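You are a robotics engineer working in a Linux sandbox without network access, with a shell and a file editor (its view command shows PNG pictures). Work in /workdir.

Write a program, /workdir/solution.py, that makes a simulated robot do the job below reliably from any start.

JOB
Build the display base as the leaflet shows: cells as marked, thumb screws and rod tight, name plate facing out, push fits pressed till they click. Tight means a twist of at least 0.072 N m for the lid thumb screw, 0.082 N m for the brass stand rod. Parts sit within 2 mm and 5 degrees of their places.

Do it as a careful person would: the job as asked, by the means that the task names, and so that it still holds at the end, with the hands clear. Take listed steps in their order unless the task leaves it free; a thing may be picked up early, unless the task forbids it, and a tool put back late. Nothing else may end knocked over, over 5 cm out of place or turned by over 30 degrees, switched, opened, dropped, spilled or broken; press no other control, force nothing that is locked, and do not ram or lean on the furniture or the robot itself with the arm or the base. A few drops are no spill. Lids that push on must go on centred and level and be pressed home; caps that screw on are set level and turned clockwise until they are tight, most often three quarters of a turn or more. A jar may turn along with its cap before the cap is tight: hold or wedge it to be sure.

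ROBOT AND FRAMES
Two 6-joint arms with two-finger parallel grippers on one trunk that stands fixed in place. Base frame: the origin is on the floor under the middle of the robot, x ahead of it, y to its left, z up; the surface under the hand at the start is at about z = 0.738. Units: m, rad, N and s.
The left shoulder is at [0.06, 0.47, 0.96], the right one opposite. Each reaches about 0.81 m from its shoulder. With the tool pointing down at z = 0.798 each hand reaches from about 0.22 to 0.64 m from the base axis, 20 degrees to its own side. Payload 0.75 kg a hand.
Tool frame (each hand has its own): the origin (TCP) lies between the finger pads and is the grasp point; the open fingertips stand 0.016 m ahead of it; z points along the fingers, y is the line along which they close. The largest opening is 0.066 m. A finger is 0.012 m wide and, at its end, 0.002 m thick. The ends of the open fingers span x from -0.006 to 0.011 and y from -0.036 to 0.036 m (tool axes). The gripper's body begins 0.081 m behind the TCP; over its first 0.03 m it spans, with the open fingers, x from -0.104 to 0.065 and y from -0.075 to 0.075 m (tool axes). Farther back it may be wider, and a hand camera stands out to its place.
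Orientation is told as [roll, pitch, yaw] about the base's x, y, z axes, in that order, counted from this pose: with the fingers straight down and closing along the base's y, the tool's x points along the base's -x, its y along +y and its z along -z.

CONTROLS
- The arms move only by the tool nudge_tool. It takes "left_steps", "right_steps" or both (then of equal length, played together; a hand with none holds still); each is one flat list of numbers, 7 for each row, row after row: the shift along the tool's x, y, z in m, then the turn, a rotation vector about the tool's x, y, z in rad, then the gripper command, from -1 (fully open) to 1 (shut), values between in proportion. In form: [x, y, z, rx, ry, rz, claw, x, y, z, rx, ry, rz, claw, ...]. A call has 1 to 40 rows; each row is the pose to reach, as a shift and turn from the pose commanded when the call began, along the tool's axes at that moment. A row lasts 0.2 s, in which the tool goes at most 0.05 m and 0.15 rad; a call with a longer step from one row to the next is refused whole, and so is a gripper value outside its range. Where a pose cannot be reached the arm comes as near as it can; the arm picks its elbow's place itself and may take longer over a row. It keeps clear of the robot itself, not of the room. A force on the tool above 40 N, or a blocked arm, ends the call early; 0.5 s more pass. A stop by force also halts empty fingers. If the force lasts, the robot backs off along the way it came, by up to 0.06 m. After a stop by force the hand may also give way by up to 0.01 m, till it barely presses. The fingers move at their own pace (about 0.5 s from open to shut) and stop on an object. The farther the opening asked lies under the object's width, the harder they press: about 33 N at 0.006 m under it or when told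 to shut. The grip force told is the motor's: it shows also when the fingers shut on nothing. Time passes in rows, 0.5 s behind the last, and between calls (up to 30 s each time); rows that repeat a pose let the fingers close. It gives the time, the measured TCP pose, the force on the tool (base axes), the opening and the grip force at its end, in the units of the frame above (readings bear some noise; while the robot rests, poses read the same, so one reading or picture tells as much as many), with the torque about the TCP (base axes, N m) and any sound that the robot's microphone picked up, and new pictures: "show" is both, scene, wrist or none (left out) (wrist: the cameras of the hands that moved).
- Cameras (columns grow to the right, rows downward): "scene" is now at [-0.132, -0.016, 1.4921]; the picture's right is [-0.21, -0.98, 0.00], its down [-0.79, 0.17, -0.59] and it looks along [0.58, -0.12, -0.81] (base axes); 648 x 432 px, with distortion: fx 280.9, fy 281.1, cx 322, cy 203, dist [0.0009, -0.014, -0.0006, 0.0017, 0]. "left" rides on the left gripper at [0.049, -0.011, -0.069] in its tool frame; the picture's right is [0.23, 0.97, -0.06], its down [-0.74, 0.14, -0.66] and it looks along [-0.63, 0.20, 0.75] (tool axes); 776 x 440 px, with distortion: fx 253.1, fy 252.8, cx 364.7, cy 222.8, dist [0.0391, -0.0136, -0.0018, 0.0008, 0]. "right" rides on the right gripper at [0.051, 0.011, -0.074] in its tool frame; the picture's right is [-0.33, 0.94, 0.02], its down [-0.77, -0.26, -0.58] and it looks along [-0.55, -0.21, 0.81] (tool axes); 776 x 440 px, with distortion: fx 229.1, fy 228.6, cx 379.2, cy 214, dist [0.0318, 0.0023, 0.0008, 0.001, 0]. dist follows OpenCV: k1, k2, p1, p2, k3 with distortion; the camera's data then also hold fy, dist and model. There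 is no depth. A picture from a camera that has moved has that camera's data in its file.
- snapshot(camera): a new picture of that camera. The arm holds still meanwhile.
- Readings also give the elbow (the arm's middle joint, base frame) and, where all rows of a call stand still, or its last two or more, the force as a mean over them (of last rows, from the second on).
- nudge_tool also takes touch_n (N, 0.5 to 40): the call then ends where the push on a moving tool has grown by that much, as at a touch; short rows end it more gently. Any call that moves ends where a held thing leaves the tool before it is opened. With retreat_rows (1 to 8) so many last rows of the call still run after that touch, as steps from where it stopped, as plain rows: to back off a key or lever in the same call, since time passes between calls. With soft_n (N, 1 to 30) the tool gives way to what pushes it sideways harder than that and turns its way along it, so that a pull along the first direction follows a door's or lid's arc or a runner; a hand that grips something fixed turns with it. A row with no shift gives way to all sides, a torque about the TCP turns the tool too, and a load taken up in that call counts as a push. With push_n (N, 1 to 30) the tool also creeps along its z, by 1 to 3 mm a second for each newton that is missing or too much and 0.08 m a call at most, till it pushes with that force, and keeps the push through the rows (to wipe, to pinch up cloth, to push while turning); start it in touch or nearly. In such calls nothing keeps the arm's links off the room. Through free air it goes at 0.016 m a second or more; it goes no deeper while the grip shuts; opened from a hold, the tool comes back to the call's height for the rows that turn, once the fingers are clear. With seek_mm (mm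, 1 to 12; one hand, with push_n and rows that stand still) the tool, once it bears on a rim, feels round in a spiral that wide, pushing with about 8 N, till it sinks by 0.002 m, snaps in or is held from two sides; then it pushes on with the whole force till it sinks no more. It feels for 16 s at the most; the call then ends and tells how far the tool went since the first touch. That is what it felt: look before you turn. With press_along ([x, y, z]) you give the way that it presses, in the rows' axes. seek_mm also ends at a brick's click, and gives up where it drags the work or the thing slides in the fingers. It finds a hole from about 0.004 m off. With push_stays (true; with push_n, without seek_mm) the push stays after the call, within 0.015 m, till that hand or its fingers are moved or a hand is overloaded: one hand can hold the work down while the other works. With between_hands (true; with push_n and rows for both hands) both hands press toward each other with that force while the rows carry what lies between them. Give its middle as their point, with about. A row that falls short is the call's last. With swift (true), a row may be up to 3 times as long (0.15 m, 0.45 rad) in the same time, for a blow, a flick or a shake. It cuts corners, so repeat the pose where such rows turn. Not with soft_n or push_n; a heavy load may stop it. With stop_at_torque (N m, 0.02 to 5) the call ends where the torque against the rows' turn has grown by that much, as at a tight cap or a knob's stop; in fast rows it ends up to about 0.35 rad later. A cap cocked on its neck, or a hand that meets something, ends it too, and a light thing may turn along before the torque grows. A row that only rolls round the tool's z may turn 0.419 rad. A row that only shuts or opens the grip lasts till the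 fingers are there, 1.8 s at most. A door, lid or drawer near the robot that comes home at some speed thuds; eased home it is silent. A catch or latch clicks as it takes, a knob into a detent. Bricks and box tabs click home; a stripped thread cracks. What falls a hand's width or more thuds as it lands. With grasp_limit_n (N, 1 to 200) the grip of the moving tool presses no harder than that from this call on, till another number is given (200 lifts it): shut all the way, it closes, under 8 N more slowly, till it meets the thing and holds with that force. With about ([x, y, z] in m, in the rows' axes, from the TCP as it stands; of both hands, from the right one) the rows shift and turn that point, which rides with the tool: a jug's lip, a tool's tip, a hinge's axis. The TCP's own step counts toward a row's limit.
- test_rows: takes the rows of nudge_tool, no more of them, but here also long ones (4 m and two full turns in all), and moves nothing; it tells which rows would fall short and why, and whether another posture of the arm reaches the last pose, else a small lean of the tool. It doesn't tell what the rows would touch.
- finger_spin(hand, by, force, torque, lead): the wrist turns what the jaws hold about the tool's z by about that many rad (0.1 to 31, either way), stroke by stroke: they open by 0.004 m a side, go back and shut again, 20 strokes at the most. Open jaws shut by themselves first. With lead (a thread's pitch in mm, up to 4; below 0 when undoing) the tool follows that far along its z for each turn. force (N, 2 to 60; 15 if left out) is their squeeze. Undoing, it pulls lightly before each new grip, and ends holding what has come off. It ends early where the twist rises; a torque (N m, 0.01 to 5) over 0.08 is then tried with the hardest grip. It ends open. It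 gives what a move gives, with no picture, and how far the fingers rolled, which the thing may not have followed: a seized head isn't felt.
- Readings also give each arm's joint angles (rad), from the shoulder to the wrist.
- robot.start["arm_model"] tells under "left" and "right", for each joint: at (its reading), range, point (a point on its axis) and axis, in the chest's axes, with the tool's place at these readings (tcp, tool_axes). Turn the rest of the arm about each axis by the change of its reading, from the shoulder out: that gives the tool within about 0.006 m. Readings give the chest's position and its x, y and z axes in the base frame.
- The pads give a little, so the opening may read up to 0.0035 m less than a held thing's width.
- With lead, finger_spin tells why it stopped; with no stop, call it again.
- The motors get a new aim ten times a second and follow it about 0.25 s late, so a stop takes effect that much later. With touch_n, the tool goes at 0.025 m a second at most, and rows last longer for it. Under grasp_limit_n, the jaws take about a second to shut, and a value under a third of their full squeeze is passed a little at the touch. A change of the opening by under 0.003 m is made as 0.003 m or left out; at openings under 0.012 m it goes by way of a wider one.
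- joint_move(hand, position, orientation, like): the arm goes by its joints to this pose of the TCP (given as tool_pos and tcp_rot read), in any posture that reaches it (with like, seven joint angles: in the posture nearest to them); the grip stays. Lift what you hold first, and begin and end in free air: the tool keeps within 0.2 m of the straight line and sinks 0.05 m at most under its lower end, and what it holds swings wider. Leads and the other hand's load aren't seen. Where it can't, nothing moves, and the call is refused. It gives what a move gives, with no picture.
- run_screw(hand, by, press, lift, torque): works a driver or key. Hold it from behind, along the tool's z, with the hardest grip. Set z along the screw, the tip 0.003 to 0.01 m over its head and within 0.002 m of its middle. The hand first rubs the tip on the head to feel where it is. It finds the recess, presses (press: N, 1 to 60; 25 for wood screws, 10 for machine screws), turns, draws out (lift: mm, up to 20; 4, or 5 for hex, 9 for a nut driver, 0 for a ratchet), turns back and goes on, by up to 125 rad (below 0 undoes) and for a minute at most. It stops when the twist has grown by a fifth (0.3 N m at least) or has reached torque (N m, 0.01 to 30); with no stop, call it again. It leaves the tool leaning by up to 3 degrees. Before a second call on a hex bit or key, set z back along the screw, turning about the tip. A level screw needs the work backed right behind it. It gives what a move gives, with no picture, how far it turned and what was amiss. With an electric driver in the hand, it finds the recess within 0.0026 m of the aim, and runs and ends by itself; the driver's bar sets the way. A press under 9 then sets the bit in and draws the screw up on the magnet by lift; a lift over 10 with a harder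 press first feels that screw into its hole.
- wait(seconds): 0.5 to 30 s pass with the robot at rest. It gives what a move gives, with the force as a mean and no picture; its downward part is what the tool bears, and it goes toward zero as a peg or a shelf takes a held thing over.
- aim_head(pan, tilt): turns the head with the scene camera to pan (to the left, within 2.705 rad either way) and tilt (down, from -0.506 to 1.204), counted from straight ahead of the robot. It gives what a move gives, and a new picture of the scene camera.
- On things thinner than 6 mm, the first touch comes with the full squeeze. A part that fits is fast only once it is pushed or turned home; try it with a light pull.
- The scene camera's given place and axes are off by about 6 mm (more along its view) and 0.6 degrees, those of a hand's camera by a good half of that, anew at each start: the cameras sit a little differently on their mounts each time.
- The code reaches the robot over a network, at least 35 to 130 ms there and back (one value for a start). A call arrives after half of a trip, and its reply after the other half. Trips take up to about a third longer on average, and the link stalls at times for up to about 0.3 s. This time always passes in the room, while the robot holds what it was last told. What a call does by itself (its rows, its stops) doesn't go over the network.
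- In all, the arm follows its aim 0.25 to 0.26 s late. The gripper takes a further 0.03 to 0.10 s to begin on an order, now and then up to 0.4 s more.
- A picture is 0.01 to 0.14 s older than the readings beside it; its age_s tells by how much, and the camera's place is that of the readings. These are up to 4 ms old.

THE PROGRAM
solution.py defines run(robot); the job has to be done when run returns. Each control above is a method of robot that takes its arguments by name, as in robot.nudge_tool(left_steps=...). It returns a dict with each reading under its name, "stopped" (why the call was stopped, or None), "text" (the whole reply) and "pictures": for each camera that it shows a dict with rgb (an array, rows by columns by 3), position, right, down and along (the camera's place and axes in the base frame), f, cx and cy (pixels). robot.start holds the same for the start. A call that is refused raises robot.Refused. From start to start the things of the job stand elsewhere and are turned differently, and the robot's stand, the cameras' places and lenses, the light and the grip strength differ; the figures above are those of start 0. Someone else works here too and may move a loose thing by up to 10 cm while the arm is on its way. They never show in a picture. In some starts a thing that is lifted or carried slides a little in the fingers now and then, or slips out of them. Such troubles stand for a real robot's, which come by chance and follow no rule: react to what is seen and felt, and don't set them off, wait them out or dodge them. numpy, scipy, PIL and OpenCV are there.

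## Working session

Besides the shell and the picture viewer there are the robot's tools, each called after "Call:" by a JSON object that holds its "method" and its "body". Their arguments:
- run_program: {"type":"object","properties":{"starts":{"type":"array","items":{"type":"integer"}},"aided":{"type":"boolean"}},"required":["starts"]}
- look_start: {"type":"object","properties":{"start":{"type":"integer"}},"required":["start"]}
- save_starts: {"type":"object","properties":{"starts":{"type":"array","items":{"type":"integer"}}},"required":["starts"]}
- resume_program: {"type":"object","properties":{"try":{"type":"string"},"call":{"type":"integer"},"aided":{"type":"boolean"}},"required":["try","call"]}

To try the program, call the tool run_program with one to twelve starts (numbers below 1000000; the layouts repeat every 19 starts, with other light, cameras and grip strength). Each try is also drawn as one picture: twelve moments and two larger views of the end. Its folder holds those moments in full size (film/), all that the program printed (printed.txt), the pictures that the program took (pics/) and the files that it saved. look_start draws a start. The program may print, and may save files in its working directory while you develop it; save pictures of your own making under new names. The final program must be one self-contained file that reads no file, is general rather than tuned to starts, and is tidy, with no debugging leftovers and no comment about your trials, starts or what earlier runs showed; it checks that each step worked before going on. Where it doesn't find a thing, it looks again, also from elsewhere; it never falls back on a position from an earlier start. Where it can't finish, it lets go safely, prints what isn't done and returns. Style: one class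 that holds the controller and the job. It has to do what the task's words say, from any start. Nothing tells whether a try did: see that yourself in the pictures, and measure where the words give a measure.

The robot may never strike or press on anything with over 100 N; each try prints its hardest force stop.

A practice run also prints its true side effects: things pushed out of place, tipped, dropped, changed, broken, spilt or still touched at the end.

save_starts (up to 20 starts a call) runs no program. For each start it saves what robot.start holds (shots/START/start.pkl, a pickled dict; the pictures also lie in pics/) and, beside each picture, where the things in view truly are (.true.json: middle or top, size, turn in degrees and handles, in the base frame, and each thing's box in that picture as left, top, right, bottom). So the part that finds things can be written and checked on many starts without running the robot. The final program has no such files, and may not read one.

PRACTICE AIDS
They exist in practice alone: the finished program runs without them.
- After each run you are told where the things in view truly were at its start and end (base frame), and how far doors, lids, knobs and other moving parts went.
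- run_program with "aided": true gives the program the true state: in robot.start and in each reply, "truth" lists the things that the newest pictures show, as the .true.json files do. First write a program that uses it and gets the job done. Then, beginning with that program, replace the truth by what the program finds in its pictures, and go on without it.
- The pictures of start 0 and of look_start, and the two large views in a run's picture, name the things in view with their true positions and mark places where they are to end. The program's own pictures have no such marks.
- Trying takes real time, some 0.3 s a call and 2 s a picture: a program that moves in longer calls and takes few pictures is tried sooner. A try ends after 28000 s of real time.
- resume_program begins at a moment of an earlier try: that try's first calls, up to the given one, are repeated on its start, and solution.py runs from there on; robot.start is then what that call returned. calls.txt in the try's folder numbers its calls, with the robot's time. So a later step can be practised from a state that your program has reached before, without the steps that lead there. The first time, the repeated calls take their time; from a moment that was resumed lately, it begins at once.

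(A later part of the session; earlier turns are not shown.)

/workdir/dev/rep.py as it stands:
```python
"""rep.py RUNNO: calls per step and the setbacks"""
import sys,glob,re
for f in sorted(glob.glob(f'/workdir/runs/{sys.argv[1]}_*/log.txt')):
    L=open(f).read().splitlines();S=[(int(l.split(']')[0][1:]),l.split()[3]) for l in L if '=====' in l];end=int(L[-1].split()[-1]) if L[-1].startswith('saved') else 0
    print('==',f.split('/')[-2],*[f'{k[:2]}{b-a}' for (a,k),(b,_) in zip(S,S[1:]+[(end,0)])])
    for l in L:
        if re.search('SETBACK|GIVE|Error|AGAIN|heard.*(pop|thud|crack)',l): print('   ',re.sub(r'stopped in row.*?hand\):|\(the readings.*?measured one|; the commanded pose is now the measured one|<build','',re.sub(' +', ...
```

```bash
cd /workdir; python dev/rep.py 039 | cut -c1-200 | awk '!s[$0]++' | grep -v "^    \[[12][0-9][0-9]\].*\(box is not\|no cell\|no board\|no lid\)" | head -60; head -50 runs/039_start44/log.txt | cut -c1-170 | sed 's/  */ /g'
```

```text
== 039_start39 ce26 ce57 ce54 bo45 fl45 li50 sc44 sc194 la41 la58 ca27 pl35 ro146 mo45
== 039_start42 ce25 ce40 ce41 bo25 fl29 li36 sc45 sc152 la38 la27 ca47 pl34 ro24 ro71 ro82 ro82 ro33 ro7
    [583] the left arm can't reach that far travel<insert<place
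    [616] the left arm can't reach that far slide<lower<drag_in<thread_in<insert<place
    [625] TEXT heard: thud
    [704] no rod is found that a hand can take fetch<place
    [786] no rod is found that a hand can take fetch<place
    [855] the rod is not where it was recognise<pick<fetch<place
    [868] the rod is not where it was recognise<pick<fetch<place
    [868] GIVE UP rod
== 039_start44 ce11 ce11 ce11 ce12 ce11 ce4 ce12 ce11 ce12 ce12 ce11 ce4 ce12 ce11 ce11 ce11 ce11 ce4 bo12 bo29 bo11 bo11 bo12 bo4 li32
    [35] the left arm fell short halted<follow<travel<park<call_up<pick<fetch<place
    [46] the left arm fell short halted<follow<travel<park<call_up<pick<fetch<place
    [57] the left arm fell short halted<follow<travel<park<call_up<pick<fetch<place
    [68] the left arm fell short halted<follow<travel<park<call_up<pick<fetch<place
    [80] the left arm fell short halted<follow<travel<park<call_up<pick<fetch<place
    [91] the left arm fell short halted<follow<travel<park<call_up<pick<fetch<place
    [91] GIVE UP cell
    [96] the left arm fell short halted<follow<travel<park<call_up<pick<fetch<place
    [107] the left arm fell short halted<follow<travel<park<call_up<pick<fetch<place
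    [118] the left arm fell short halted<follow<travel<park<call_up<pick<fetch<place
    [130] the left arm fell short halted<follow<travel<park<call_up<pick<fetch<place
    [142] the left arm fell short halted<follow<travel<park<call_up<pick<fetch<place
    [153] the left arm fell short halted<follow<travel<park<call_up<pick<fetch<place
    [153] GIVE UP cell
    [158] the left arm fell short halted<follow<travel<park<call_up<pick<fetch<place
    [169] the left arm fell short halted<follow<travel<park<call_up<pick<fetch<place
    [180] the left arm fell short halted<follow<travel<park<call_up<pick<fetch<place
    [191] the left arm fell short halted<follow<travel<park<call_up<pick<fetch<place
    [202] the left arm fell short halted<follow<travel<park<call_up<pick<fetch<place
    [213] the left arm fell short halted<follow<travel<park<call_up<pick<fetch<place
    [213] GIVE UP cell
    [218] the left arm fell short halted<follow<travel<park<call_up<pick<fetch<place
    [246] the left arm fell short halted<follow<travel<park<call_up<pick<fetch<place
    [258] the left arm fell short halted<follow<travel<park<call_up<pick<fetch<place
    [269] the left arm fell short halted<follow<travel<park<call_up<pick<fetch<place
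    [280] the left arm fell short halted<follow<travel<park<call_up<pick<fetch<place
    [292] the left arm fell short halted<follow<travel<park<call_up<pick<fetch<place
    [292] GIVE UP board
    [297] the left arm fell short halted<follow<travel<park<call_up<preview<fetch<place
    [302] the left arm fell short halted<follow<travel<park<call_up<look_round<seek<recover
    [307] the left arm fell short halted<follow<travel<park<call_up<look_round<seek<recover
    [312] the left arm fell short halted<follow<travel<park<call_up<look_round<seek<recover
    [317] the left arm fell short halted<follow<travel<park<call_up<look_round<seek<recover
    [322] the left arm fell short halted<follow<travel<park<call_up<look_round<seek<recover
    [322] GIVE UP lid
== 039_start45 ce37 ce34 ce41 bo47 fl27 li31 sc27 sc208 la40 la25 ca41 pl49 ro209 mo95 mo44
    [642] the plate does not sit in its place place
    [937] the mount does not find its seat insert<place
== 039_start46 ce36 ce35 ce40 bo44 fl47 li31 sc25 sc158 la37 la24 ca16 ca111 ca29 pl35 ro116 mo39
    [520] the fingers missed the cap pick<fetch<place
    [626] the cap does not find its seat insert<place
    [666] the cap has shifted in the fingers check_hold<insert<place
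== 039_start47 ce36 ce39 ce35 bo25 fl24 li31 sc49 sc165 la41 la40 ca45 pl44 ro115 mo45
    [270] the left arm was  the force on the tool passed its limit at 40 N  halted<send<follow<slide<lower<drag_in<thread_in<insert<place
    [348] AGAIN False [0. 0. 0.]
    [356] AGAIN False [0. 0. 0.]
    [362] AGAIN False [0. 0. 0.]
    [364] the right arm was  the held thing left the tool halted<send<bear<twist<stroke<tighten<fasten
== 039_start51 ce40 ce23 ce24 bo24 fl30 li40 sc44 sc64 sc132 la26 la40 ca24 pl38 ro117 mo28
[4] follow r 25 to [ 35.9 -18.2 236.1] miss [ 0.2 0.4 1. -0.1 0.2 -0. ] F [-3.3 -3.2 0.1]
[5] calib True [2.6 4.7 5.5 3.1 0.6 3.1] scale 0.9261
[6] follow r 37 to [ 15.2 82.6 202.6] miss [ 0.3 -0.1 1.2 -0.1 0. 0.2] F [-5.7 -2.1 -1.3]
[7] calib True [ 2.3 0.4 -1.4 0.3 -0.2 -0.4] scale 0.9258
[8] follow r 13 to [ 10.3 -152.8 203.6] miss [ 0.2 -0.8 -0.7 -0.1 -0.3 -0.2] F [4.4 3.6 0. ]
[9] calib True [-0.3 -0.1 -0.4 0. 0. 0. ] scale 0.9248
[10] follow r 13 to [ 232.3 -115.3 205.6] miss [-0.3 0.5 0.1 -0. 0.1 -0.1] F [ 5.4 0.1 -0.4]
[11] calib True [ 0.9 0.6 0.3 -0.1 -0.1 -0. ] scale 0.9247
[12] follow r 18 to [ 328.2 -100.4 202.6] miss [-0.5 0.7 0.2 0. 0.2 0. ] F [-5. 1.4 -1.6]
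[13] calib True [ 0.1 0.4 0.1 0. -0. -0. ] scale 0.9244
[14] follow r 14 to [460.7 -19.6 202.2] miss [ 0.4 -0.4 0.2 0. -0. 0. ] F [-2.9 1.5 -0.9]
[15] calib False [ 0. 0. 0. -0. -0. 0.] scale 0.9245
[16] follow r 32 to [325.4 79.2 220.2] miss [-0.8 -0.7 -0.3 0. -0.1 0.1] F [ 3.2 -0.6 -1.5]
[17] calib True [-0.2 -0.4 -0.1 -0.1 -0. 0. ] scale 0.9245
[18] follow r 12 to [157. 17.9 201.7] miss [-0.2 -0.3 -0.6 -0.2 -0.1 -0.2] F [ 5.6 2.5 -0.8]
[19] calib True [-0.2 0. 0.2 0. 0.1 0.1] scale 0.9249
[20] follow r 19 to [ 84.1 45. 218.9] miss [-0.4 -0. 0.5 0. 0.2 0.3] F [-8.6 -3.9 -1.6]
[21] calib True [ 0. -0.2 0.1 -0. -0. 0. ] scale 0.9253
[22] follow r 20 to [ 419.1 -221.9 283. ] miss [-0.3 0.6 -0. -0.2 -0. 0. ] F [ 4.1 -2. 2.2]
[23] follow l 27 to [-220.2 -141.1 230.6] miss [ 0.2 -0.3 0.4 0. -0. 0.1] F [-3.2 7.2 -1.1]
[24] calib True [20.4 2.2 5.3 0.3 -2.8 1.8] scale 0.9253
[25] follow l 16 to [-326.1 -141.3 200.6] miss [ 0.5 0.7 -1. -0.2 0.2 0.1] F [ 3.3 -5.1 0.1]
[26] calib True [-0.7 1.2 -0.6 -0.1 0.1 0.1] scale 0.9253
[27] follow l 31 to [-409.9 -6.8 208.6] miss [-0.4 0.5 0.5 0.1 -0.3 -0.1] F [-4.6 3.8 -0.2]
[28] calib True [-2.9 -1.3 -1.3 0.2 -0.2 0.1] scale 0.9253
[29] follow l 20 to [-319.7 56.7 211.3] miss [ 1.1 0.6 0.5 0.1 -0.2 0.1] F [-6. 4.8 -1.1]
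[30] calib True [-0.6 -0.2 -0.5 0. 0. -0.1] scale 0.9253
[31] follow l 15 to [-173.4 22.9 211.2] miss [ 0.8 0.2 0.7 -0. 0.1 -0.2] F [-7. 8.8 -1.9]
[32] calib True [ 0.5 -0.3 -0.2 0. 0.1 0. ] scale 0.9253
[33] follow l 15 to [-124.6 -77.2 218.8] miss [ 0.7 -2.2 -0.5 -0.2 -0.1 -0.3] F [ 6.9 -11.4 1.5]
[34] calib True [-0.2 -0. 0.2 0. -0.1 0. ] scale 0.9253
saved 34
[34] SEARCH 15 [('lid', 206, 30, 8), ('board', -373, -101, 14), ('mount', -53, 105, 13), ('rod', -319, 46, 64), ('cell', -281, -7, 6), ('cell', -407, -17, -2), ('cell', -
[34] MARKS [1, 1, 1]
[34] ===== 0 cell t 146 sim 92
saved 34
[34] ROUTE cell True cpu 7
[34] PICK cell right cost 0.22 True [ 0. 0. -10.2] 4.5 tilt [0, 0] at [-190.9 -152.1 6.2]
[35] follow l 26 to [-735.4 -212.9 285.9] miss [15.1 8.2 2.9 0.9 -0.8 -5.6] F [ 10.3 -15.7 4.6]
[35] SETBACK the left arm fell short halted<follow<travel<park<call_up<pick<fetch<place<build
[36] >> press 0 [-735.5 -216.7 269.6] w 66.0 F [ 10.5 -16. 5.7]
[37] grip 72.0 -> 66.0 0.1
[38] follow l 7 to [-734.7 -221. 315.7] miss [ 0.7 -7.9 -10.1 -1.9 -1.2 3.3] F [ -1.5 -18.2 -14. ]
[40] follow l 26 to [-179.4 -178.1 137.6] miss [-0.2 0.4 1.4 0. -0. -0.1] F [-2.7 7.5 0.2]
[41] observe mat 0.90 200 [-0.1 -0.6 -0. ] [-0. -0. 0.]
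[42] follow l 16 to [-208.9 -164.2 132.7] miss [ 0.1 0.7 -1.3 -0.2 0.1 0.1] F [ 3.3 -6.5 -3.3]
[43] observe mat 0.75 216 [0.2 0.7 0.1] [0.1 0. 0.1]
[44] follow l 35 to [-203.7 -139. 141.2] miss [ 0.5 1.1 1. 0.1 -0.1 0.1] F [-5. 8.5 -1.1]
[45] observe mat 0.88 314 [ 0.1 -0.3 0. ] [-0.1 -0.1 -0.1]
saved 45
```

```bash
cd /workdir && wc -l src/*.py && cat src/m_motion.py
```

```text
   154 src/a_geom.py
   168 src/b_solid.py
   190 src/c_models.py
   182 src/d_vision.py
   211 src/e_find.py
   248 src/m_motion.py
   255 src/n_look.py
   127 src/o_plan.py
   122 src/p_handle.py
   205 src/q_seat.py
    87 src/r_screw.py
   164 src/s_job.py
  2113 total
# ---------------------------------------------------------------- the controller

DROOP = np.array([0, 2.6, 2.3, 12, 5, 0]) / 1000
FRICTION = np.array([2.7, 3.4, 7, 2.5, 2.6, 3.6]) / 1000
LOAD_FRICTION = np.array([0, 1.45, 0, 2.7, 3.6, 0]) / 1000
OPENING = 0.066
STIFFNESS = np.array([130.0, 265, 227, 78, 44, 10])
PATIENCE = 8
TRUNK_EDGE = (0.18, 0.86)
PARK = {"left": (0.24, 0.55, 1.03), "right": (0.24, -0.62, 1.03)}
# What is learnt of an arm: its base (shift, turn), joint zeros, sag, camera mount (shift, turn) and the kit's scale.
ERROR_SIZES = np.r_[[12 * MM] * 3, 0.1 * DEG, 0.1 * DEG, 0.8 * DEG, np.array([1.5, 0.7, 0.7, 3, 2, 3]) * DEG,
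                    0, 0.0005, 0.0015, 0.005, 0.005, 0, [5 * MM] * 3, [0.5 * DEG] * 3, 0.015]


class Setback(Exception):
    """A step did not work out."""


class Builder:
    """The controller and the job. All poses are in the frame of the kit unless they are named as read."""

    def __init__(self, robot):
        self.robot = robot
        self.arms = {hand: Record(hand=hand, claw=-1.0, load=None, errors=np.zeros(len(ERROR_SIZES)),
                                  sizes=ERROR_SIZES.copy(), sightings=[], doubt=np.diag(ERROR_SIZES),
                                  fix=np.eye(4), trim=np.zeros((3, 6)), parked=False, astray=False) for hand in HANDS}
        self.steps, self.parts, self.furniture, self.in_work = copy.deepcopy(STEPS), [], [], None
        self.random = np.random.default_rng(0)
        self.take(robot.start)

    # ------------------------------------------------------------ readings

    def take(self, reply):
        for arm in self.arms.values():
            arm.read = read_pose(reply, arm.hand)
            arm.q = joints_for(arm.hand, arm.read)
            arm.width = reply[arm.hand + "_width"]
            arm.wrench = np.r_[reply[arm.hand + "_wrist_force"], reply[arm.hand + "_moment"]]
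        return self.listen(reply)

    def listen(self, reply):
        """Notes which push fit has clicked home or come off again: that of the part in work, or else the one next to it."""
        work, heard = self.in_work, " ".join(re.findall(r"^heard.*", reply.get("text", ""), re.MULTILINE))
        for sound in re.findall("snap|click|pop", heard):
            parts = [part for part in self.parts
                     if part.kind in PRESSES and (part.step or part is work) and part.fast == (sound == "pop")]
            gaps = [-1 if part is work else gap_between([(work.model, work.pose)], [(part.model, part.pose)], 1) for part in parts]
            if parts:
                parts[np.argmin(gaps)].fast = sound != "pop"
        return reply

    def base(self, errors):
        """The robot's base frame, as seen from the kit."""
        return stepped(np.eye(4), errors[:6]) @ inv(self.kit)

    def tool(self, arm, q=None, errors=None):
        """Where the tool truly is when the joints read q."""
        q, errors = arm.q if q is None else q, arm.errors if errors is None else errors
        return arm.fix @ self.base(errors) @ forward(arm.hand, q + errors[6:12] + errors[12:18] * weight_torques(q))

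    def joints(self, arm, T):
        """The readings at which the tool truly is at T, or None where it can't get."""
        T = inv(arm.fix @ self.base(arm.errors)) @ T
        q = joints_for(arm.hand, T) - arm.errors[6:12]
        q = q - arm.errors[12:18] * weight_torques(q)
        q[5] = wrap(q[5])
        if T[0, 3] < 0.42 and (apply(forward(arm.hand, q), HAND_BODY.frame[::7])[:, ::2] < TRUNK_EDGE).all(1).any():
            return None
        return q if (q > JOINT_LOW).all() and (q < JOINT_HIGH).all() else None

    def mount(self, arm, errors=None):
        """The hand camera's pose in the tool's frame."""
        return stepped(arm.mount, (arm.errors if errors is None else errors)[18:24])

    # ------------------------------------------------------------ moving

    def jump(self, arm, T):
        """Moves in free air to a pose as read; afterwards the commanded pose is known."""
        orientation = Rotation.from_matrix(T[:3, :3] @ POINTING_DOWN).as_euler("xyz")
        self.take(self.robot.joint_move(hand=arm.hand, position=T[:3, 3].tolist(), orientation=orientation.tolist()))
        arm.aim, arm.astray = joints_for(arm.hand, T), False

    def send(self, arm, aims, swift=False):
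        """Commands joint angles one after the other, in as many rows and calls as it takes."""
        rows = [arm.aim]
        for aim in aims:
            step = step_between(forward(arm.hand, rows[-1]), forward(arm.hand, aim))
            count = int(max(norm(step[:3]) / 0.045, norm(step[3:]) / (0.42 if swift else 0.14))) + 1
            rows += list(np.linspace(rows[-1], aim, count + 1)[1:])
        for first in range(1, len(rows), 40):
            back = inv(forward(arm.hand, arm.aim))
            steps = [np.r_[step_between(np.eye(4), back @ forward(arm.hand, row)), arm.claw] for row in rows[first:first + 40]]
            reply = self.take(self.robot.nudge_tool(**{arm.hand + "_steps": np.ravel(steps).tolist()}, swift=swift))
            arm.aim = rows[first:first + 40][-1]
            if reply["stopped"]:
                self.halted(self.arms.values(), f"the {arm.hand} arm was {reply['stopped']}")

    def halted(self, arms, reason):
        """After a move that was cut short the commanded poses are known only roughly."""
        for arm in arms:
            arm.aim, arm.astray = self.resting_aim(arm.q), True
        raise Setback(reason)

    def resting_aim(self, q, way=0):
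        """The command that holds the joints at q, on the verge of moving in the given directions."""
        torques = weight_torques(q)
        return q - DROOP * torques + way * (FRICTION + LOAD_FRICTION * abs(torques))

    def follow(self, arm, path, free=True, swift=False):
        """Leads the joints along a path, the commands running ahead by the friction last felt in free air."""
        start, aims, joints = arm.q, [], np.arange(6)
        arm.trim *= np.exp(-abs(path[-1] - start) / 0.05)
        for before, q in zip([start, *path], path):
            moving = (abs(path[-1] - start) > 0.0003) | (abs(q - before) > 0.0003)
            way = np.sign(q - before).astype(int) * moving
            aims.append(self.resting_aim(q, way) + arm.trim[way, joints])
        self.send(arm, aims + aims[-1:], swift)
        if free:
            miss = step_between(arm.read, forward(arm.hand, path[-1]))
            if norm(miss[:3]) > 0.012 or norm(miss[3:]) > 0.1:
                self.halted([arm], f"the {arm.hand} arm fell short")
            arm.trim[way, joints] += 0.7 * abs(way) * np.clip(path[-1] - arm.q, -0.008, 0.008)
            arm.trim[0] = arm.trim[way, joints]

    def bear(self, arm, path, forces, point=TIP, swift=False):
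        """Leads the joints along a path while a point of the tool bears on the work with the given forces (N)."""
        if any(q is None for q in path):
            raise Setback(f"the {arm.hand} arm can't reach that far")
        aims, ways = [], np.sign(np.diff(path, axis=0, prepend=path[:1])) * (np.ptp(path, axis=0) > 0.001)
        for way, q, force in zip(ways, path, np.array(forces) @ self.base(arm.errors)[:3, :3]):
            T, jacobian = arm_frames(arm.hand, q + arm.errors[6:12])
            torques = np.r_[force, np.cross(T[:3, :3] @ point, force)] @ jacobian
            aims.append(self.resting_aim(q, way) + arm.trim[0] + torques / STIFFNESS)
        self.send(arm, aims + aims[-1:], swift)

    def press(self, arm, forces):
        """Leans straight down on what the hand touches, with one force after the other (N)."""
        self.bear(arm, [arm.q] * len(forces), -np.outer(forces, UP))

    def eased(self, arm, corners, speed=0.04):
        """Rows along a line of joint angles, starting and ending gently; speed is in m a row."""
        corners = np.array(corners)
        lengths = [max(norm(step[:3]), 0.3 * norm(step[3:]), 1e-6)
                   for step in (arm_frames(arm.hand, (a + b) / 2)[1] @ (b - a) for a, b in zip(corners, corners[1:]))]
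        marks = np.r_[0, np.cumsum(lengths)]
        left, rows = 0.0, []
        while left < marks[-1]:
            rows.append([np.interp(marks[-1] - left, marks, joint) for joint in corners.T])
            left += min(speed, 0.0015 + 0.7 * left, 0.004 + 0.5 * (marks[-1] - left))
        return list(np.array(rows[::-1]))

    def line(self, arm, A, B):
        """Joint angles along the straight way from one pose of the tool to another, or None."""
        step = step_between(A, B)
        count = int(max(norm(step[:3]) / 0.01, norm(step[3:]) / 0.1)) + 1
        path = [self.joints(arm, stepped(A, step * k / count)) for k in range(1, count + 1)]
        if any(q is None for q in path) or abs(np.diff(path, axis=0)).max(initial=0) > 1:
            return None
        return path

    def slide(self, arm, T, speed=0.02, **options):
        """Moves the tool straight to a pose nearby."""
        path = self.line(arm, self.tool(arm), T)
        if path is None or abs(path[0] - arm.q).max() > 1:
            raise Setback(f"the {arm.hand} arm can't reach that far")
        self.follow(arm, self.eased(arm, [arm.q, *path], speed), **options)

    def settle(self, arm, T, point, tolerance, tries):
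        """Brings a point of the tool over its place at T; small misses are left to the wrist, which sticks least."""
        lever = pose(p=point)
        for _ in range(tries):
            now = self.tool(arm) @ lever
            miss = step_between(now, T @ lever)
            if norm(miss[:3]) > 2.5 * MM or norm(miss[3:]) > 1.2 * DEG:
                self.slide(arm, T)
            elif norm(miss[:2]) > tolerance:
                slopes = np.array([step_between(now, self.tool(arm, arm.q + 0.001 * joint) @ lever) for joint in np.eye(6)[3:]])
                weights = np.array([1, 1, 0.1, 0.02, 0.02, 0.04])
                change = 0.001 * np.linalg.lstsq((slopes * weights).T, miss * weights, rcond=None)[0]
                self.follow(arm, [arm.q + np.r_[0, 0, 0, change]])
            else:
                return

    # ------------------------------------------------------------ keeping clear

    def scenery(self, *without):
        """All that stands on the table, as (model, pose) pairs."""
        held = [arm.load for arm in self.arms.values()]
        return [(thing.model, thing.pose) for thing in (self.mat, self.box, *self.parts)
                if not any(thing is other for other in (*without, *held))]

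    def clearance(self, arm, T, limit):
        """How near the hand and its load come to anything, with the tool at T."""
        movers = hand_at(T, arm.width)
        if arm.load:
            movers.append((arm.load.model, T @ arm.load.in_hand))
        return gap_between(movers, self.scenery() + self.furniture, limit)

    def raised(self, arm, T, height):
        """Joint angles along a way from T up to a height, drawn in toward the shoulder where the arm is too short."""
        rise = max(height - T[2, 3], 0)
        inward = unit((apply(self.base(arm.errors), SHOULDER[arm.hand]) - T[:3, 3]) * (1, 1, 0))
        for pull in (0, 0.2, 0.5, -0.4):
            path = self.line(arm, T, shifted(T, rise * (UP + pull * inward))) if rise else []
            if path is not None:
                return path
        return None

    def travel(self, arm, T):
        """Takes the tool to a pose in free air, over whatever stands between."""
        if arm.astray and self.clearance(arm, self.tool(arm), 0.02) > 0.015:
            self.jump(arm, forward(arm.hand, self.resting_aim(arm.q)))
        if norm(self.tool(arm)[:3, 3] - T[:3, 3]) > 0.1:
            arm.fix = np.eye(4)
        goal, here = self.joints(arm, T), self.tool(arm)
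        if goal is None:
            raise Setback(f"the {arm.hand} arm can't reach that far")
        enough = min(self.clearance(arm, end, 0.025) for end in (here, T)) - 2 * MM
        routes = []
        for height in (0, 0.09, 0.13, 0.17, 0.22, 0.27, 0.33):
            up, down = self.raised(arm, here, height), self.raised(arm, T, height)
            if up is None or down is None:
                continue
            up, down = [arm.q, *up], [*down[::-1], goal]
            across = np.linspace(up[-1], down[0], int(abs((up[-1] - down[0]) * (3, 3, 3, 1.5, 1.5, 0.7)).max() / 0.1) + 3)
            gap = min(self.clearance(arm, self.tool(arm, q), 0.025) for q in [*up[::2], *across, *down[::2]])
            routes.append((gap, [*up, *across[1:-1], *down]))
            if gap >= enough:
                break
        gap, route = max(routes, key=lambda route: route[0], default=(-1, None))
        if gap < min(enough, 6 * MM):
            raise Setback(f"the {arm.hand} arm finds no free way")
        arm.parked = False
        self.follow(arm, self.eased(arm, route))

    def park(self, arm):
        if not arm.parked:
            self.travel(arm, inv(self.kit) @ pose(POINTING_DOWN, PARK[arm.hand]))
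            arm.parked = True

    def call_up(self, arm):
        """Gives the table to one arm."""
        for other in self.arms.values():
            if other is not arm:
                self.park(other)
        return arm
```

```bash
cd /workdir && cat src/s_job.py
```

```text
    # ------------------------------------------------------------ the job

    def loose(self, kind):
        return [part for part in self.parts if part.kind == kind and not part.step]

    def nearest_arm(self, point):
        return min(self.arms.values(), key=lambda arm: norm(apply(self.kit, point) - SHOULDER[arm.hand]) + 0.04 * arm.parked)

    def seek(self, kind, point=None):
        """Looks for a missing part: round the point where it was last, then all over the table."""
        rounds = [[np.array([side * x, y, 0]) * MM for x, y in SURVEY_SPOTS] for side in (1, -1)]
        if point is not None:
            rounds = [[point * (1, 1, 0)] * 3, *sorted(rounds, key=lambda points: norm(np.mean(points, 0) - point))]
        for points in rounds:
            if sum(part.kind == kind for part in self.parts) < COUNTS[kind]:
                self.search(self.look_round(self.nearest_arm(np.mean(points, 0)), points, 0.22))

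    def fetch(self, step):
        """Takes up a part for a step in a grasp that suits its place; on the way it may be put down and taken anew."""
        for _ in range(8):
            if not self.loose(step.kind):
                self.seek(step.kind)
            for self.in_work in self.loose(step.kind):
                if not self.in_work.read:
                    self.read_plate(self.in_work)
            plans = [(plan.cost, number, plan, part) for number, part in enumerate(self.loose(step.kind))
                     if (plan := self.route(part, self.goal(step)))]
            if not plans:
                raise Setback(f"no {step.kind} is found that a hand can take")
            _, _, plan, self.in_work = min(plans)
            plan.step, plan.twin = step, inv(self.goal(step)) @ plan.end
            if step.kind == "lid" and plan.final:
                self.preview(plan)
            if self.pick(self.in_work, plan):
                if plan.final:
                    return plan.arm
                self.put_down(plan.arm, plan.end)
                self.in_work.relays += 1
                self.in_work.read = step.kind != "plate"
        raise Setback(f"no grasp takes the {step.kind} to its place")

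    def preview(self, plan):
        """Looks at the box in the posture of a plan's end, before the load hides it."""
        self.call_up(plan.arm).claw = -1.0
        self.travel(plan.arm, shifted(self.grasp_pose(plan.grasp, plan.end, plan.depth), 0.045 * UP))
        self.observe(plan.arm)

    def place(self, step):
        """Puts a part into its seat, and sees that it has stayed there unless it clicked."""
        arm = self.fetch(step)
        part = arm.load
        self.insert(arm)
        part.pose = self.goal(step) @ part.plan.twin
        if not part.fast:
            self.grip(arm, 0.05)
            views = [self.observe(arm)]
            if part.kind == "plate":
                views += self.look_round(arm, [part.pose[:3, 3]], 0.14, unit(part.pose[:3, 1] - UP))
            if not self.seated(views, part):
                raise Setback(f"the {part.kind} does not sit in its place")

    def fasten(self, part):
        self.in_work = part
        if part.kind in PRESSES:
            self.poke(part)
        elif part.kind in THREADS:
            self.tighten(part)
        part.fast = True

    def undone(self):
        """What is left to do, in order, as (step, part in its seat or None); both screws go in before one is tightened."""
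        seats = [(step, next((part for part in self.parts if part.step is step), None)) for step in self.steps]
        kinds = [step.kind for step in self.steps]
        return sorted((seat for seat in seats if not (seat[1] and seat[1].fast)),
                      key=lambda seat: (kinds.index(seat[0].kind), bool(seat[1]) and seat[0].kind == "screw"))

    def free_hands(self):
        """Lets go of whatever is held, where it is safe, and draws the hands up."""
        for arm in self.arms.values():
            part = arm.load
            if part and part.plan.final and self.entered(arm):
                part.step = part.plan.step
            if part and not part.step and arm.width > MM:
                self.lift(arm, 0.035)
                self.put_back(arm)
            elif not arm.parked:
                self.press(arm, [0])
                self.grip(arm, arm.width + 6 * MM)
                if part:
                    part.pose, arm.load = self.tool(arm) @ part.in_hand, None
                self.lift(arm, 0.04)

    def recover(self, stubborn):
        """Frees the hands and looks anew at the part in work; one that stubbornly won't click will be taken out again."""
        self.free_hands()
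        part = self.in_work
        if not part or part.fast:
            return
        point = apply(part.pose, part.model.middle)
        if part.step and not (stubborn and part.kind in PRESSES):
            if self.seated(self.look_round(self.nearest_arm(point), [point] * 2, 0.19), part):
                return
        self.forget(part)
        self.seek(part.kind, point)

    def build(self):
        """Works through the leaflet; after a setback the step is taken up again from what the cameras then show."""
        setbacks, upset = {}, False
        while self.undone():
            key = id(self.undone()[0][0])
            try:
                if upset:
                    self.recover(stubborn=setbacks.get(key, 0) % 4 == 3)
                upset = False
                for step, part in self.undone()[:1]:
                    self.fasten(part) if part else self.place(step)
            except (Setback, self.robot.Refused) as setback:
                self.say(setback)
                setbacks[key], upset = setbacks.get(key, 0) + 1, True
                if setbacks[key] > PATIENCE:
                    return
            for step, part in itertools.product(self.steps, self.parts):
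                if part.step is step and part.fast:
                    part.pose = self.goal(step)

    def take_stock(self):
        views = self.survey()
        self.search(views)
        self.read_marks(views)

    def withdraw(self):
        """Takes the hands away; what one still holds is first set down right where it is."""
        for arm in self.arms.values():
            if arm.load:
                T = self.tool(arm)
                self.slide(arm, shifted(T, -self.clearance(arm, T, 0.2) * UP), 0.005, free=False)
                self.release(arm)
            self.park(arm)

    def attempt(self, stage):
        try:
            stage()
        except (Setback, self.robot.Refused) as setback:
            self.say(setback)
            return False
        return True

    def run(self):
        if self.attempt(self.take_stock):
            self.build()
        if self.undone():
            self.attempt(self.free_hands)
        if not self.attempt(self.withdraw) and self.attempt(self.free_hands):
            self.attempt(self.withdraw)
        left = [step.kind + (" (not fast)" if part else "") for step, part in self.undone()]
        print("Not done: " + ", ".join(left) if left else "The display base is built.")

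    def say(self, setback):
        print(f"Setback: {setback}")


def run(robot):
    cv2.setNumThreads(1)
    Builder(robot).run()
```

```bash
cd /workdir && cat src/o_plan.py src/p_handle.py
```

```text
    # ------------------------------------------------------------ choosing grasps

    def grasps(self, grips):
        """All ways to take a part by some of GRIPS, each with the tool's turn in the part's frame."""
        return [Record(R=rz(angle * DEG) @ ry(pitch * DEG) @ POINTING_DOWN, point=np.array(point) * self.scale * MM,
                       width=width * self.scale * MM, depths=np.array(depths) * MM, pitch=pitch, cost=0.1 * rank + 2 * (max(depths) < 0))
                for rank, (point, angles, width, depths) in enumerate(grips)
                for angle in angles for pitch in np.arange(-135, 136, 7.5)]

    def grasp_pose(self, grasp, P, depth):
        """The pose of the tool that grips a part lying at P."""
        return P @ pose(grasp.R, grasp.point) @ pose(p=depth * UP - TIP)

    def strain(self, q, T):
        """How awkward a posture is."""
        tilt = math.acos(np.clip(-T[2, 2], -1, 1))
        return (tilt ** 2 + 0.3 * tilt + 3 * max(0.75 - q[2], 0) + 3 * max(0.5 - q[4], 0)
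                + 2 * max(abs(q[5]) - 2.7, 0) + 0.02 * abs(q[5]))

    def station(self, part, P, final=False):
        """How each arm can hold a part at P, as {(hand, grasp): [(cost, part pose)]}, leaving obstacles for later."""
        fold, ways = SYMMETRY[part.kind], {}
        poses = [P @ pose(rz(2 * math.pi * k / fold)) for k in range(fold)]
        grasps = self.grasps(GRIPS[part.kind] + ([] if final else SPARE_GRIPS.get(part.kind, [])))
        low, high, blind = BLIND_PITCHES.get(part.kind, (0, 0, 0))
        for (number, grasp), S in itertools.product(enumerate(grasps), poses):
            _, slant, rise = S[2, :3] @ grasp.R
            if rise < 0.05 and abs(slant) < 0.55:
                T = self.grasp_pose(grasp, S, grasp.depths[0])
                for arm in self.arms.values():
                    q = self.joints(arm, T)
                    if q is not None and q[2] > 0.5 and abs(q[5]) < 2.95:
                        cost = (self.strain(q, T) + 4 * slant ** 2) * (1 if final else 0.6)
                        ways.setdefault((arm.hand, number), []).append((cost + final * blind * (low < grasp.pitch < high), S))
        tippy = [(other.model, other.pose) for other in self.loose("plate") + self.loose("rod")
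                 if other is not part and abs(other.pose[2, 2]) > 0.7]
        return Record(grasps=grasps, margin=(2.5 if final else 4) * MM, obstacles=self.scenery(part) + self.furniture, tippy=tippy,
                      ways={key: sorted(way, key=lambda option: option[0]) for key, way in ways.items()}, checked={})

    def clear_way(self, station, key, grasp, depth):
        """The cheapest way of a station for one arm and grasp in which the hand has room: (cost, part pose, opening) or None."""
        if (key, depth) not in station.checked:
            arm, best = self.arms[key[0]], None
            for (cost, S), (margin, extra) in itertools.product(station.ways[key], ((station.margin, 0), (1.75 * MM, 0.6))):
                T, opening = self.grasp_pose(grasp, S, depth), max(grasp.width + 2 * margin, 0 if extra else 13 * MM)
                room = 0 if best and cost + extra >= best[0] else self.room(T, opening, station.obstacles, grasp.width)
                if room > 0.3 * MM:
                    berth = min(gap_between(hand_at(shifted(T, rise * UP), opening), station.tippy, 7 * MM) for rise in (0, 0.012))
                    cost += extra + 0.35 * max(2 - room / MM, 0) + 0.05 * (7 - berth / MM) ** 2
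                    if (not best or cost < best[0]) and self.line(arm, T, shifted(T, 0.055 * UP)):
                        best = (cost, S, opening)
            station.checked[key, depth] = best
        return station.checked[key, depth]

    def room(self, T, width, obstacles, shut=None):
        """The gap left round the hand at T, as it shuts to a width and on its way up; its body needs more than its fingers."""
        gap = 3 * MM
        for rise, opening in ((0, width), (0.012, width), (0.035, width), *([(0, shut)] if shut else [])):
            *fingers, body = hand_at(shifted(T, rise * UP), opening)
            gap = min(gap_between([body], obstacles, gap + 4 * MM) - 4 * MM, gap_between(fingers, obstacles, gap))
            if gap < 0:
                break
        return gap

    def link(self, part, start, end):
        """The best single grasp that takes a part from one station to another, or None."""
        grasps, own, best = start.grasps, [(part.model, np.eye(4))], None
        keys = sorted((start.ways[key][0][0] + end.ways[key][0][0] + grasps[key[1]].cost, key)
                      for key in start.ways if key in end.ways)
        for least, key in keys:
            grasp = grasps[key[1]]
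            for rank, depth in enumerate(grasp.depths):
                if best and least + 0.15 * rank + 0.05 >= best.cost:
                    break
                *fingers, body = hand_at(self.grasp_pose(grasp, np.eye(4), depth), grasp.width + 8 * MM)
                if gap_between(fingers, own, MM) < 0.6 * MM or gap_between([body], own, 5 * MM) < 4 * MM:
                    continue
                pick = self.clear_way(start, key, grasp, depth)
                place = pick and self.clear_way(end, key, grasp, depth)
                if place and (not best or pick[0] + place[0] + grasp.cost + 0.15 * rank < best.cost):
                    best = Record(cost=pick[0] + place[0] + grasp.cost + 0.15 * rank, arm=self.arms[key[0]], grasp=grasp,
                                  depth=depth, start=pick[1], end=place[1], opening=pick[2], release=place[2])
        return best

    def free_spots(self, part):
        """Places on the mat with room to put a part down, those within easy reach of both arms first."""
        shoulders = np.array([apply(inv(self.kit), SHOULDER[hand])[:2] for hand in HANDS])
        size = norm(part.model.high - part.model.low) / 2
        x, y = np.meshgrid(np.arange(-0.36, 0.37, 0.015), np.arange(-0.135, 0.1, 0.015))
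        spots = np.c_[x.ravel(), y.ravel(), np.full(x.size, MM)]
        room = np.minimum(0.4 * self.scale - abs(spots[:, 0]), 0.15 * self.scale - abs(spots[:, 1] + 0.02)) + 0.01
        spots = apply(self.mat.pose, spots)
        for model, T in self.scenery(part):
            points = apply(T, model.frame)
            points = points[points[:, 2] > MM, :2][::2]
            room = np.minimum(room, norm(spots[:, None, :2] - points).min(1, initial=1))
        cost = norm(spots[:, None, :2] - shoulders).max(1) + 4 * np.maximum(size + 0.03 - room, 0)
        chosen = []
        for spot in spots[np.argsort(cost)][room[np.argsort(cost)] > size + 0.005]:
            if len(chosen) < 5 and all(norm(spot - other) > 0.06 for other in chosen):
                chosen.append(spot * (1, 1, 0))
        return chosen

    def route(self, part, goal):
        """The next carry toward a goal: straight there, or else to a spot from which one or two more carries will do."""
        start, end = self.station(part, part.pose), self.station(part, goal, final=True)
        routes, stops = [[self.link(part, start, end)]], []

        def cost(links):
            return sum(link.cost for link in links) + (0.7 + part.relays) * (len(links) - 1) if all(links) else math.inf

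        for face, spot in itertools.product(FACES[part.kind][part.kind in THREADS:], self.free_spots(part)):
            if min(map(cost, routes)) < (math.inf if stops else 1.7):
                break
            for rest in rest_poses(part.kind, part.model, face, 8):
                stop = self.station(part, shifted(rest, spot))
                stop.there = self.link(part, start, stop)
                stops.append(stop)
                routes.append([stop.there, stop.there and self.link(part, stop, end)])
        for first, second in itertools.product(sorted(stops, key=lambda stop: cost([stop.there])), stops):
            if first.there and not any(map(all, routes)) and (last := self.link(part, second, end)):
                routes.append([first.there, self.link(part, first, second), last])
        best = min(routes, key=cost)
        if all(best):
            best[0].cost, best[0].final = cost(best), len(best) == 1
            return best[0]
        return None
    # ------------------------------------------------------------ picking up and putting down

    def open_to(self, arm, width):
        """Sets the opening that the fingers take with the next move."""
        arm.claw = float(np.clip(1 - 2 * width / OPENING, -1, 1))

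    def grip(self, arm, width):
        self.open_to(arm, width)
        self.send(arm, [arm.aim] * 2)

    def lift(self, arm, height):
        """Draws the hand up, as straight as the arm allows."""
        T = self.tool(arm)
        path = self.raised(arm, T, T[2, 3] + height) or [arm.q - (0, 2 * height, 0, 0, 0, 0)]
        self.follow(arm, self.eased(arm, [arm.q, *path], 0.02), free=False)

    def recognise(self, view, part):
        """Updates a loose part's pose from a picture taken close to it, also if it has rolled or been moved a little way."""
        things, middle, doubt, finds = self.scenery(part), apply(part.pose, part.model.middle), spread((4, 4, 0.7), (2, 2, 8)), []
        expect(view, things)
        tips = np.outer((-20 * DEG, 20 * DEG), unit(np.cross(UP, part.pose[:3, 2]))) if part.kind == "screw" else ()
        close = [fit([view], [(part.model, part.pose)], things, middle, rough * doubt, 3, False, swell_of(part.model))
                 for rough in (0.3, 0.15)]
        trials = [self.refit([view], part, doubt, None, tips), *((result.move @ part.pose, result.share) for result in close)]
        for rank, (T, share) in enumerate(trials):
            score = merit([view], part.kind, part.model, things, T, share)
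            moved = norm(apply(T, part.model.frame) - apply(part.pose, part.model.frame)).mean() > 3 * MM
            score = score - 0.06 if moved else max(score, 2 * share - 1)
            finds.append(Record(score=score - 0.03 * rank, pose=T, read=part.read))
        if max(find.score for find in finds) < 0.8:
            finds += [Record(score=find.score - 0.12, pose=find.pose, read=part.kind != "plate")
                      for find in find_parts([view], part.kind, part.model, things, 1)]
        best = max(finds, key=lambda find: find.score)
        if best.score < 0.6:
            raise Setback(f"the {part.kind} is not where it was")
        part.pose, part.read = best.pose, best.read

    def pick(self, part, plan):
        """Takes a part up as planned; gives False where a close look shows that it needs another plan."""
        arm, grasp = self.call_up(plan.arm), plan.grasp
        part.pose = plan.start
        self.open_to(arm, grasp.width + 0.025)
        self.travel(arm, shifted(self.grasp_pose(grasp, part.pose, plan.depth), 0.045 * UP))
        view = self.observe(arm, needs_box=False)
        self.recognise(view, part)
        T = self.grasp_pose(grasp, part.pose, plan.depth)
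        rooms = [self.room(shifted(T, rise * MM * UP), plan.opening, self.scenery(part), grasp.width) for rise in range(3)]
        T = shifted(T, np.argmax(np.minimum(rooms, MM) - 0.3 * MM * np.arange(3)) * MM * UP)
        if (max(rooms) < -MM or not self.line(arm, self.tool(arm), T)
                or norm(step_between(plan.start, part.pose)[3:]) > 14 * DEG or not part.read):
            return False
        self.open_to(arm, plan.opening)
        self.settle(arm, shifted(T, 0.018 * UP), TIP, MM, 3)
        self.settle(arm, T, TIP, 0.8 * MM, 2)
        part.pose, share = self.refit([self.look(arm), view], part, spread((2, 2, 0.7), (2, 2, 4)))
        if share < 0.45:
            raise Setback(f"the {part.kind} is not where it was")
        if plan.depth < 0:
            self.slide(arm, T @ pose(p=4.5 * MM * UP), 0.002, free=False)
        self.grip(arm, 0)
        if abs(arm.width - grasp.width + MM) > 2.5 * MM or arm.width < 0.5 * MM:
            raise Setback(f"the fingers missed the {part.kind}")
        held = inv(self.tool(arm)) @ part.pose
        squared = turn_onto(held[:3, :3] @ grasp.R[:, 1], np.array([0, 1.0, 0])) @ held[:3, :3]
        part.in_hand = pose(squared, apply(held, grasp.point) * (1, 0, 1)) @ pose(p=-grasp.point)
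        arm.load, part.plan, part.origin = part, plan, part.pose
        self.lift(arm, 0.045)
        self.check_hold(arm, self.look(arm), 1.5)
        return True

    def check_hold(self, arm, view, play=0.6):
        """Sees how the load sits in the fingers; it slides up or down and turns between the pads more easily than else."""
        part = arm.load
        if arm.width < max(part.plan.grasp.width - 6 * MM, 0.5 * MM):
            raise Setback(f"the {part.kind} has slipped")
        part.pose = view.tool @ part.in_hand
        doubt = np.c_[spread((play, 0.4, play / 2), (1.5, 5, 1.5), view.tool), np.r_[2 * MM * UP, 0, 0, 0]]
        swings = np.outer(np.array([-16, -8, 8, 16]) * DEG, view.tool[:3, 1])
        T, share = self.refit([view], part, doubt, part.plan.grasp.point, swings)
        if share < 0.7:
            wide = self.refit([view], part, spread((4, 0.4, 4), (2, 15, 2), view.tool), part.plan.grasp.point)
            T, share = wide if wide[1] > share + 0.08 else (T, share)
        if share < 0.4:
            raise Setback(f"the {part.kind} has shifted in the fingers")
        before, after = (project(view, apply(P, part.model.frame)) for P in (part.pose, T))
        if norm(after - before)[at_pixels(view.valid, before)].mean() > 0.4:
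            part.pose, part.in_hand = T, inv(view.tool) @ T

    def release(self, arm):
        part = arm.load
        self.grip(arm, part.plan.release)
        part.pose, arm.load = self.tool(arm) @ part.in_hand, None
        self.lift(arm, 0.035)

    def put_down(self, arm, P):
        """Sets the load down in the pose P."""
        part = arm.load
        self.travel(arm, shifted(P, 0.04 * UP) @ inv(part.in_hand))
        self.check_hold(arm, self.observe(arm))
        self.settle(arm, shifted(P, 0.025 * UP) @ inv(part.in_hand), TIP, MM, 2)
        self.slide(arm, shifted(P, -1.5 * MM * UP) @ inv(part.in_hand), 0.005, free=False)
        self.press(arm, [1, 0])
        self.release(arm)

    def put_back(self, arm):
        """Sets the load down where it came from, or else on any face and free spot that suit the hold."""
        part, options = arm.load, []
        obstacles = self.scenery() + self.furniture
        places = [(0.0 if norm(part.origin[:2, 3] - self.box.pose[:2, 3]) > 0.11 else 5.0, part.origin)]
        for spot, (rank, face) in itertools.product(self.free_spots(part), enumerate(FACES[part.kind][part.kind in THREADS:])):
            places += [(1.0 + rank, shifted(rest, spot)) for rest in rest_poses(part.kind, part.model, face, 8)]
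        for (cost, P), k in itertools.product(places, range(SYMMETRY[part.kind])):
            P = P @ pose(rz(2 * math.pi * k / SYMMETRY[part.kind]))
            T = P @ inv(part.in_hand)
            q = self.joints(arm, shifted(T, 0.04 * UP)) if T[2, 2] < 0 else None
            if q is not None:
                overlap = max(-self.room(T, part.plan.release, obstacles), 0)
                options.append((cost + self.strain(q, T) + overlap / MM, len(options), shifted(P, overlap * UP)))
        if not options:
            raise Setback(f"there is nowhere to put the {part.kind} down")
        self.put_down(arm, min(options)[2])
```

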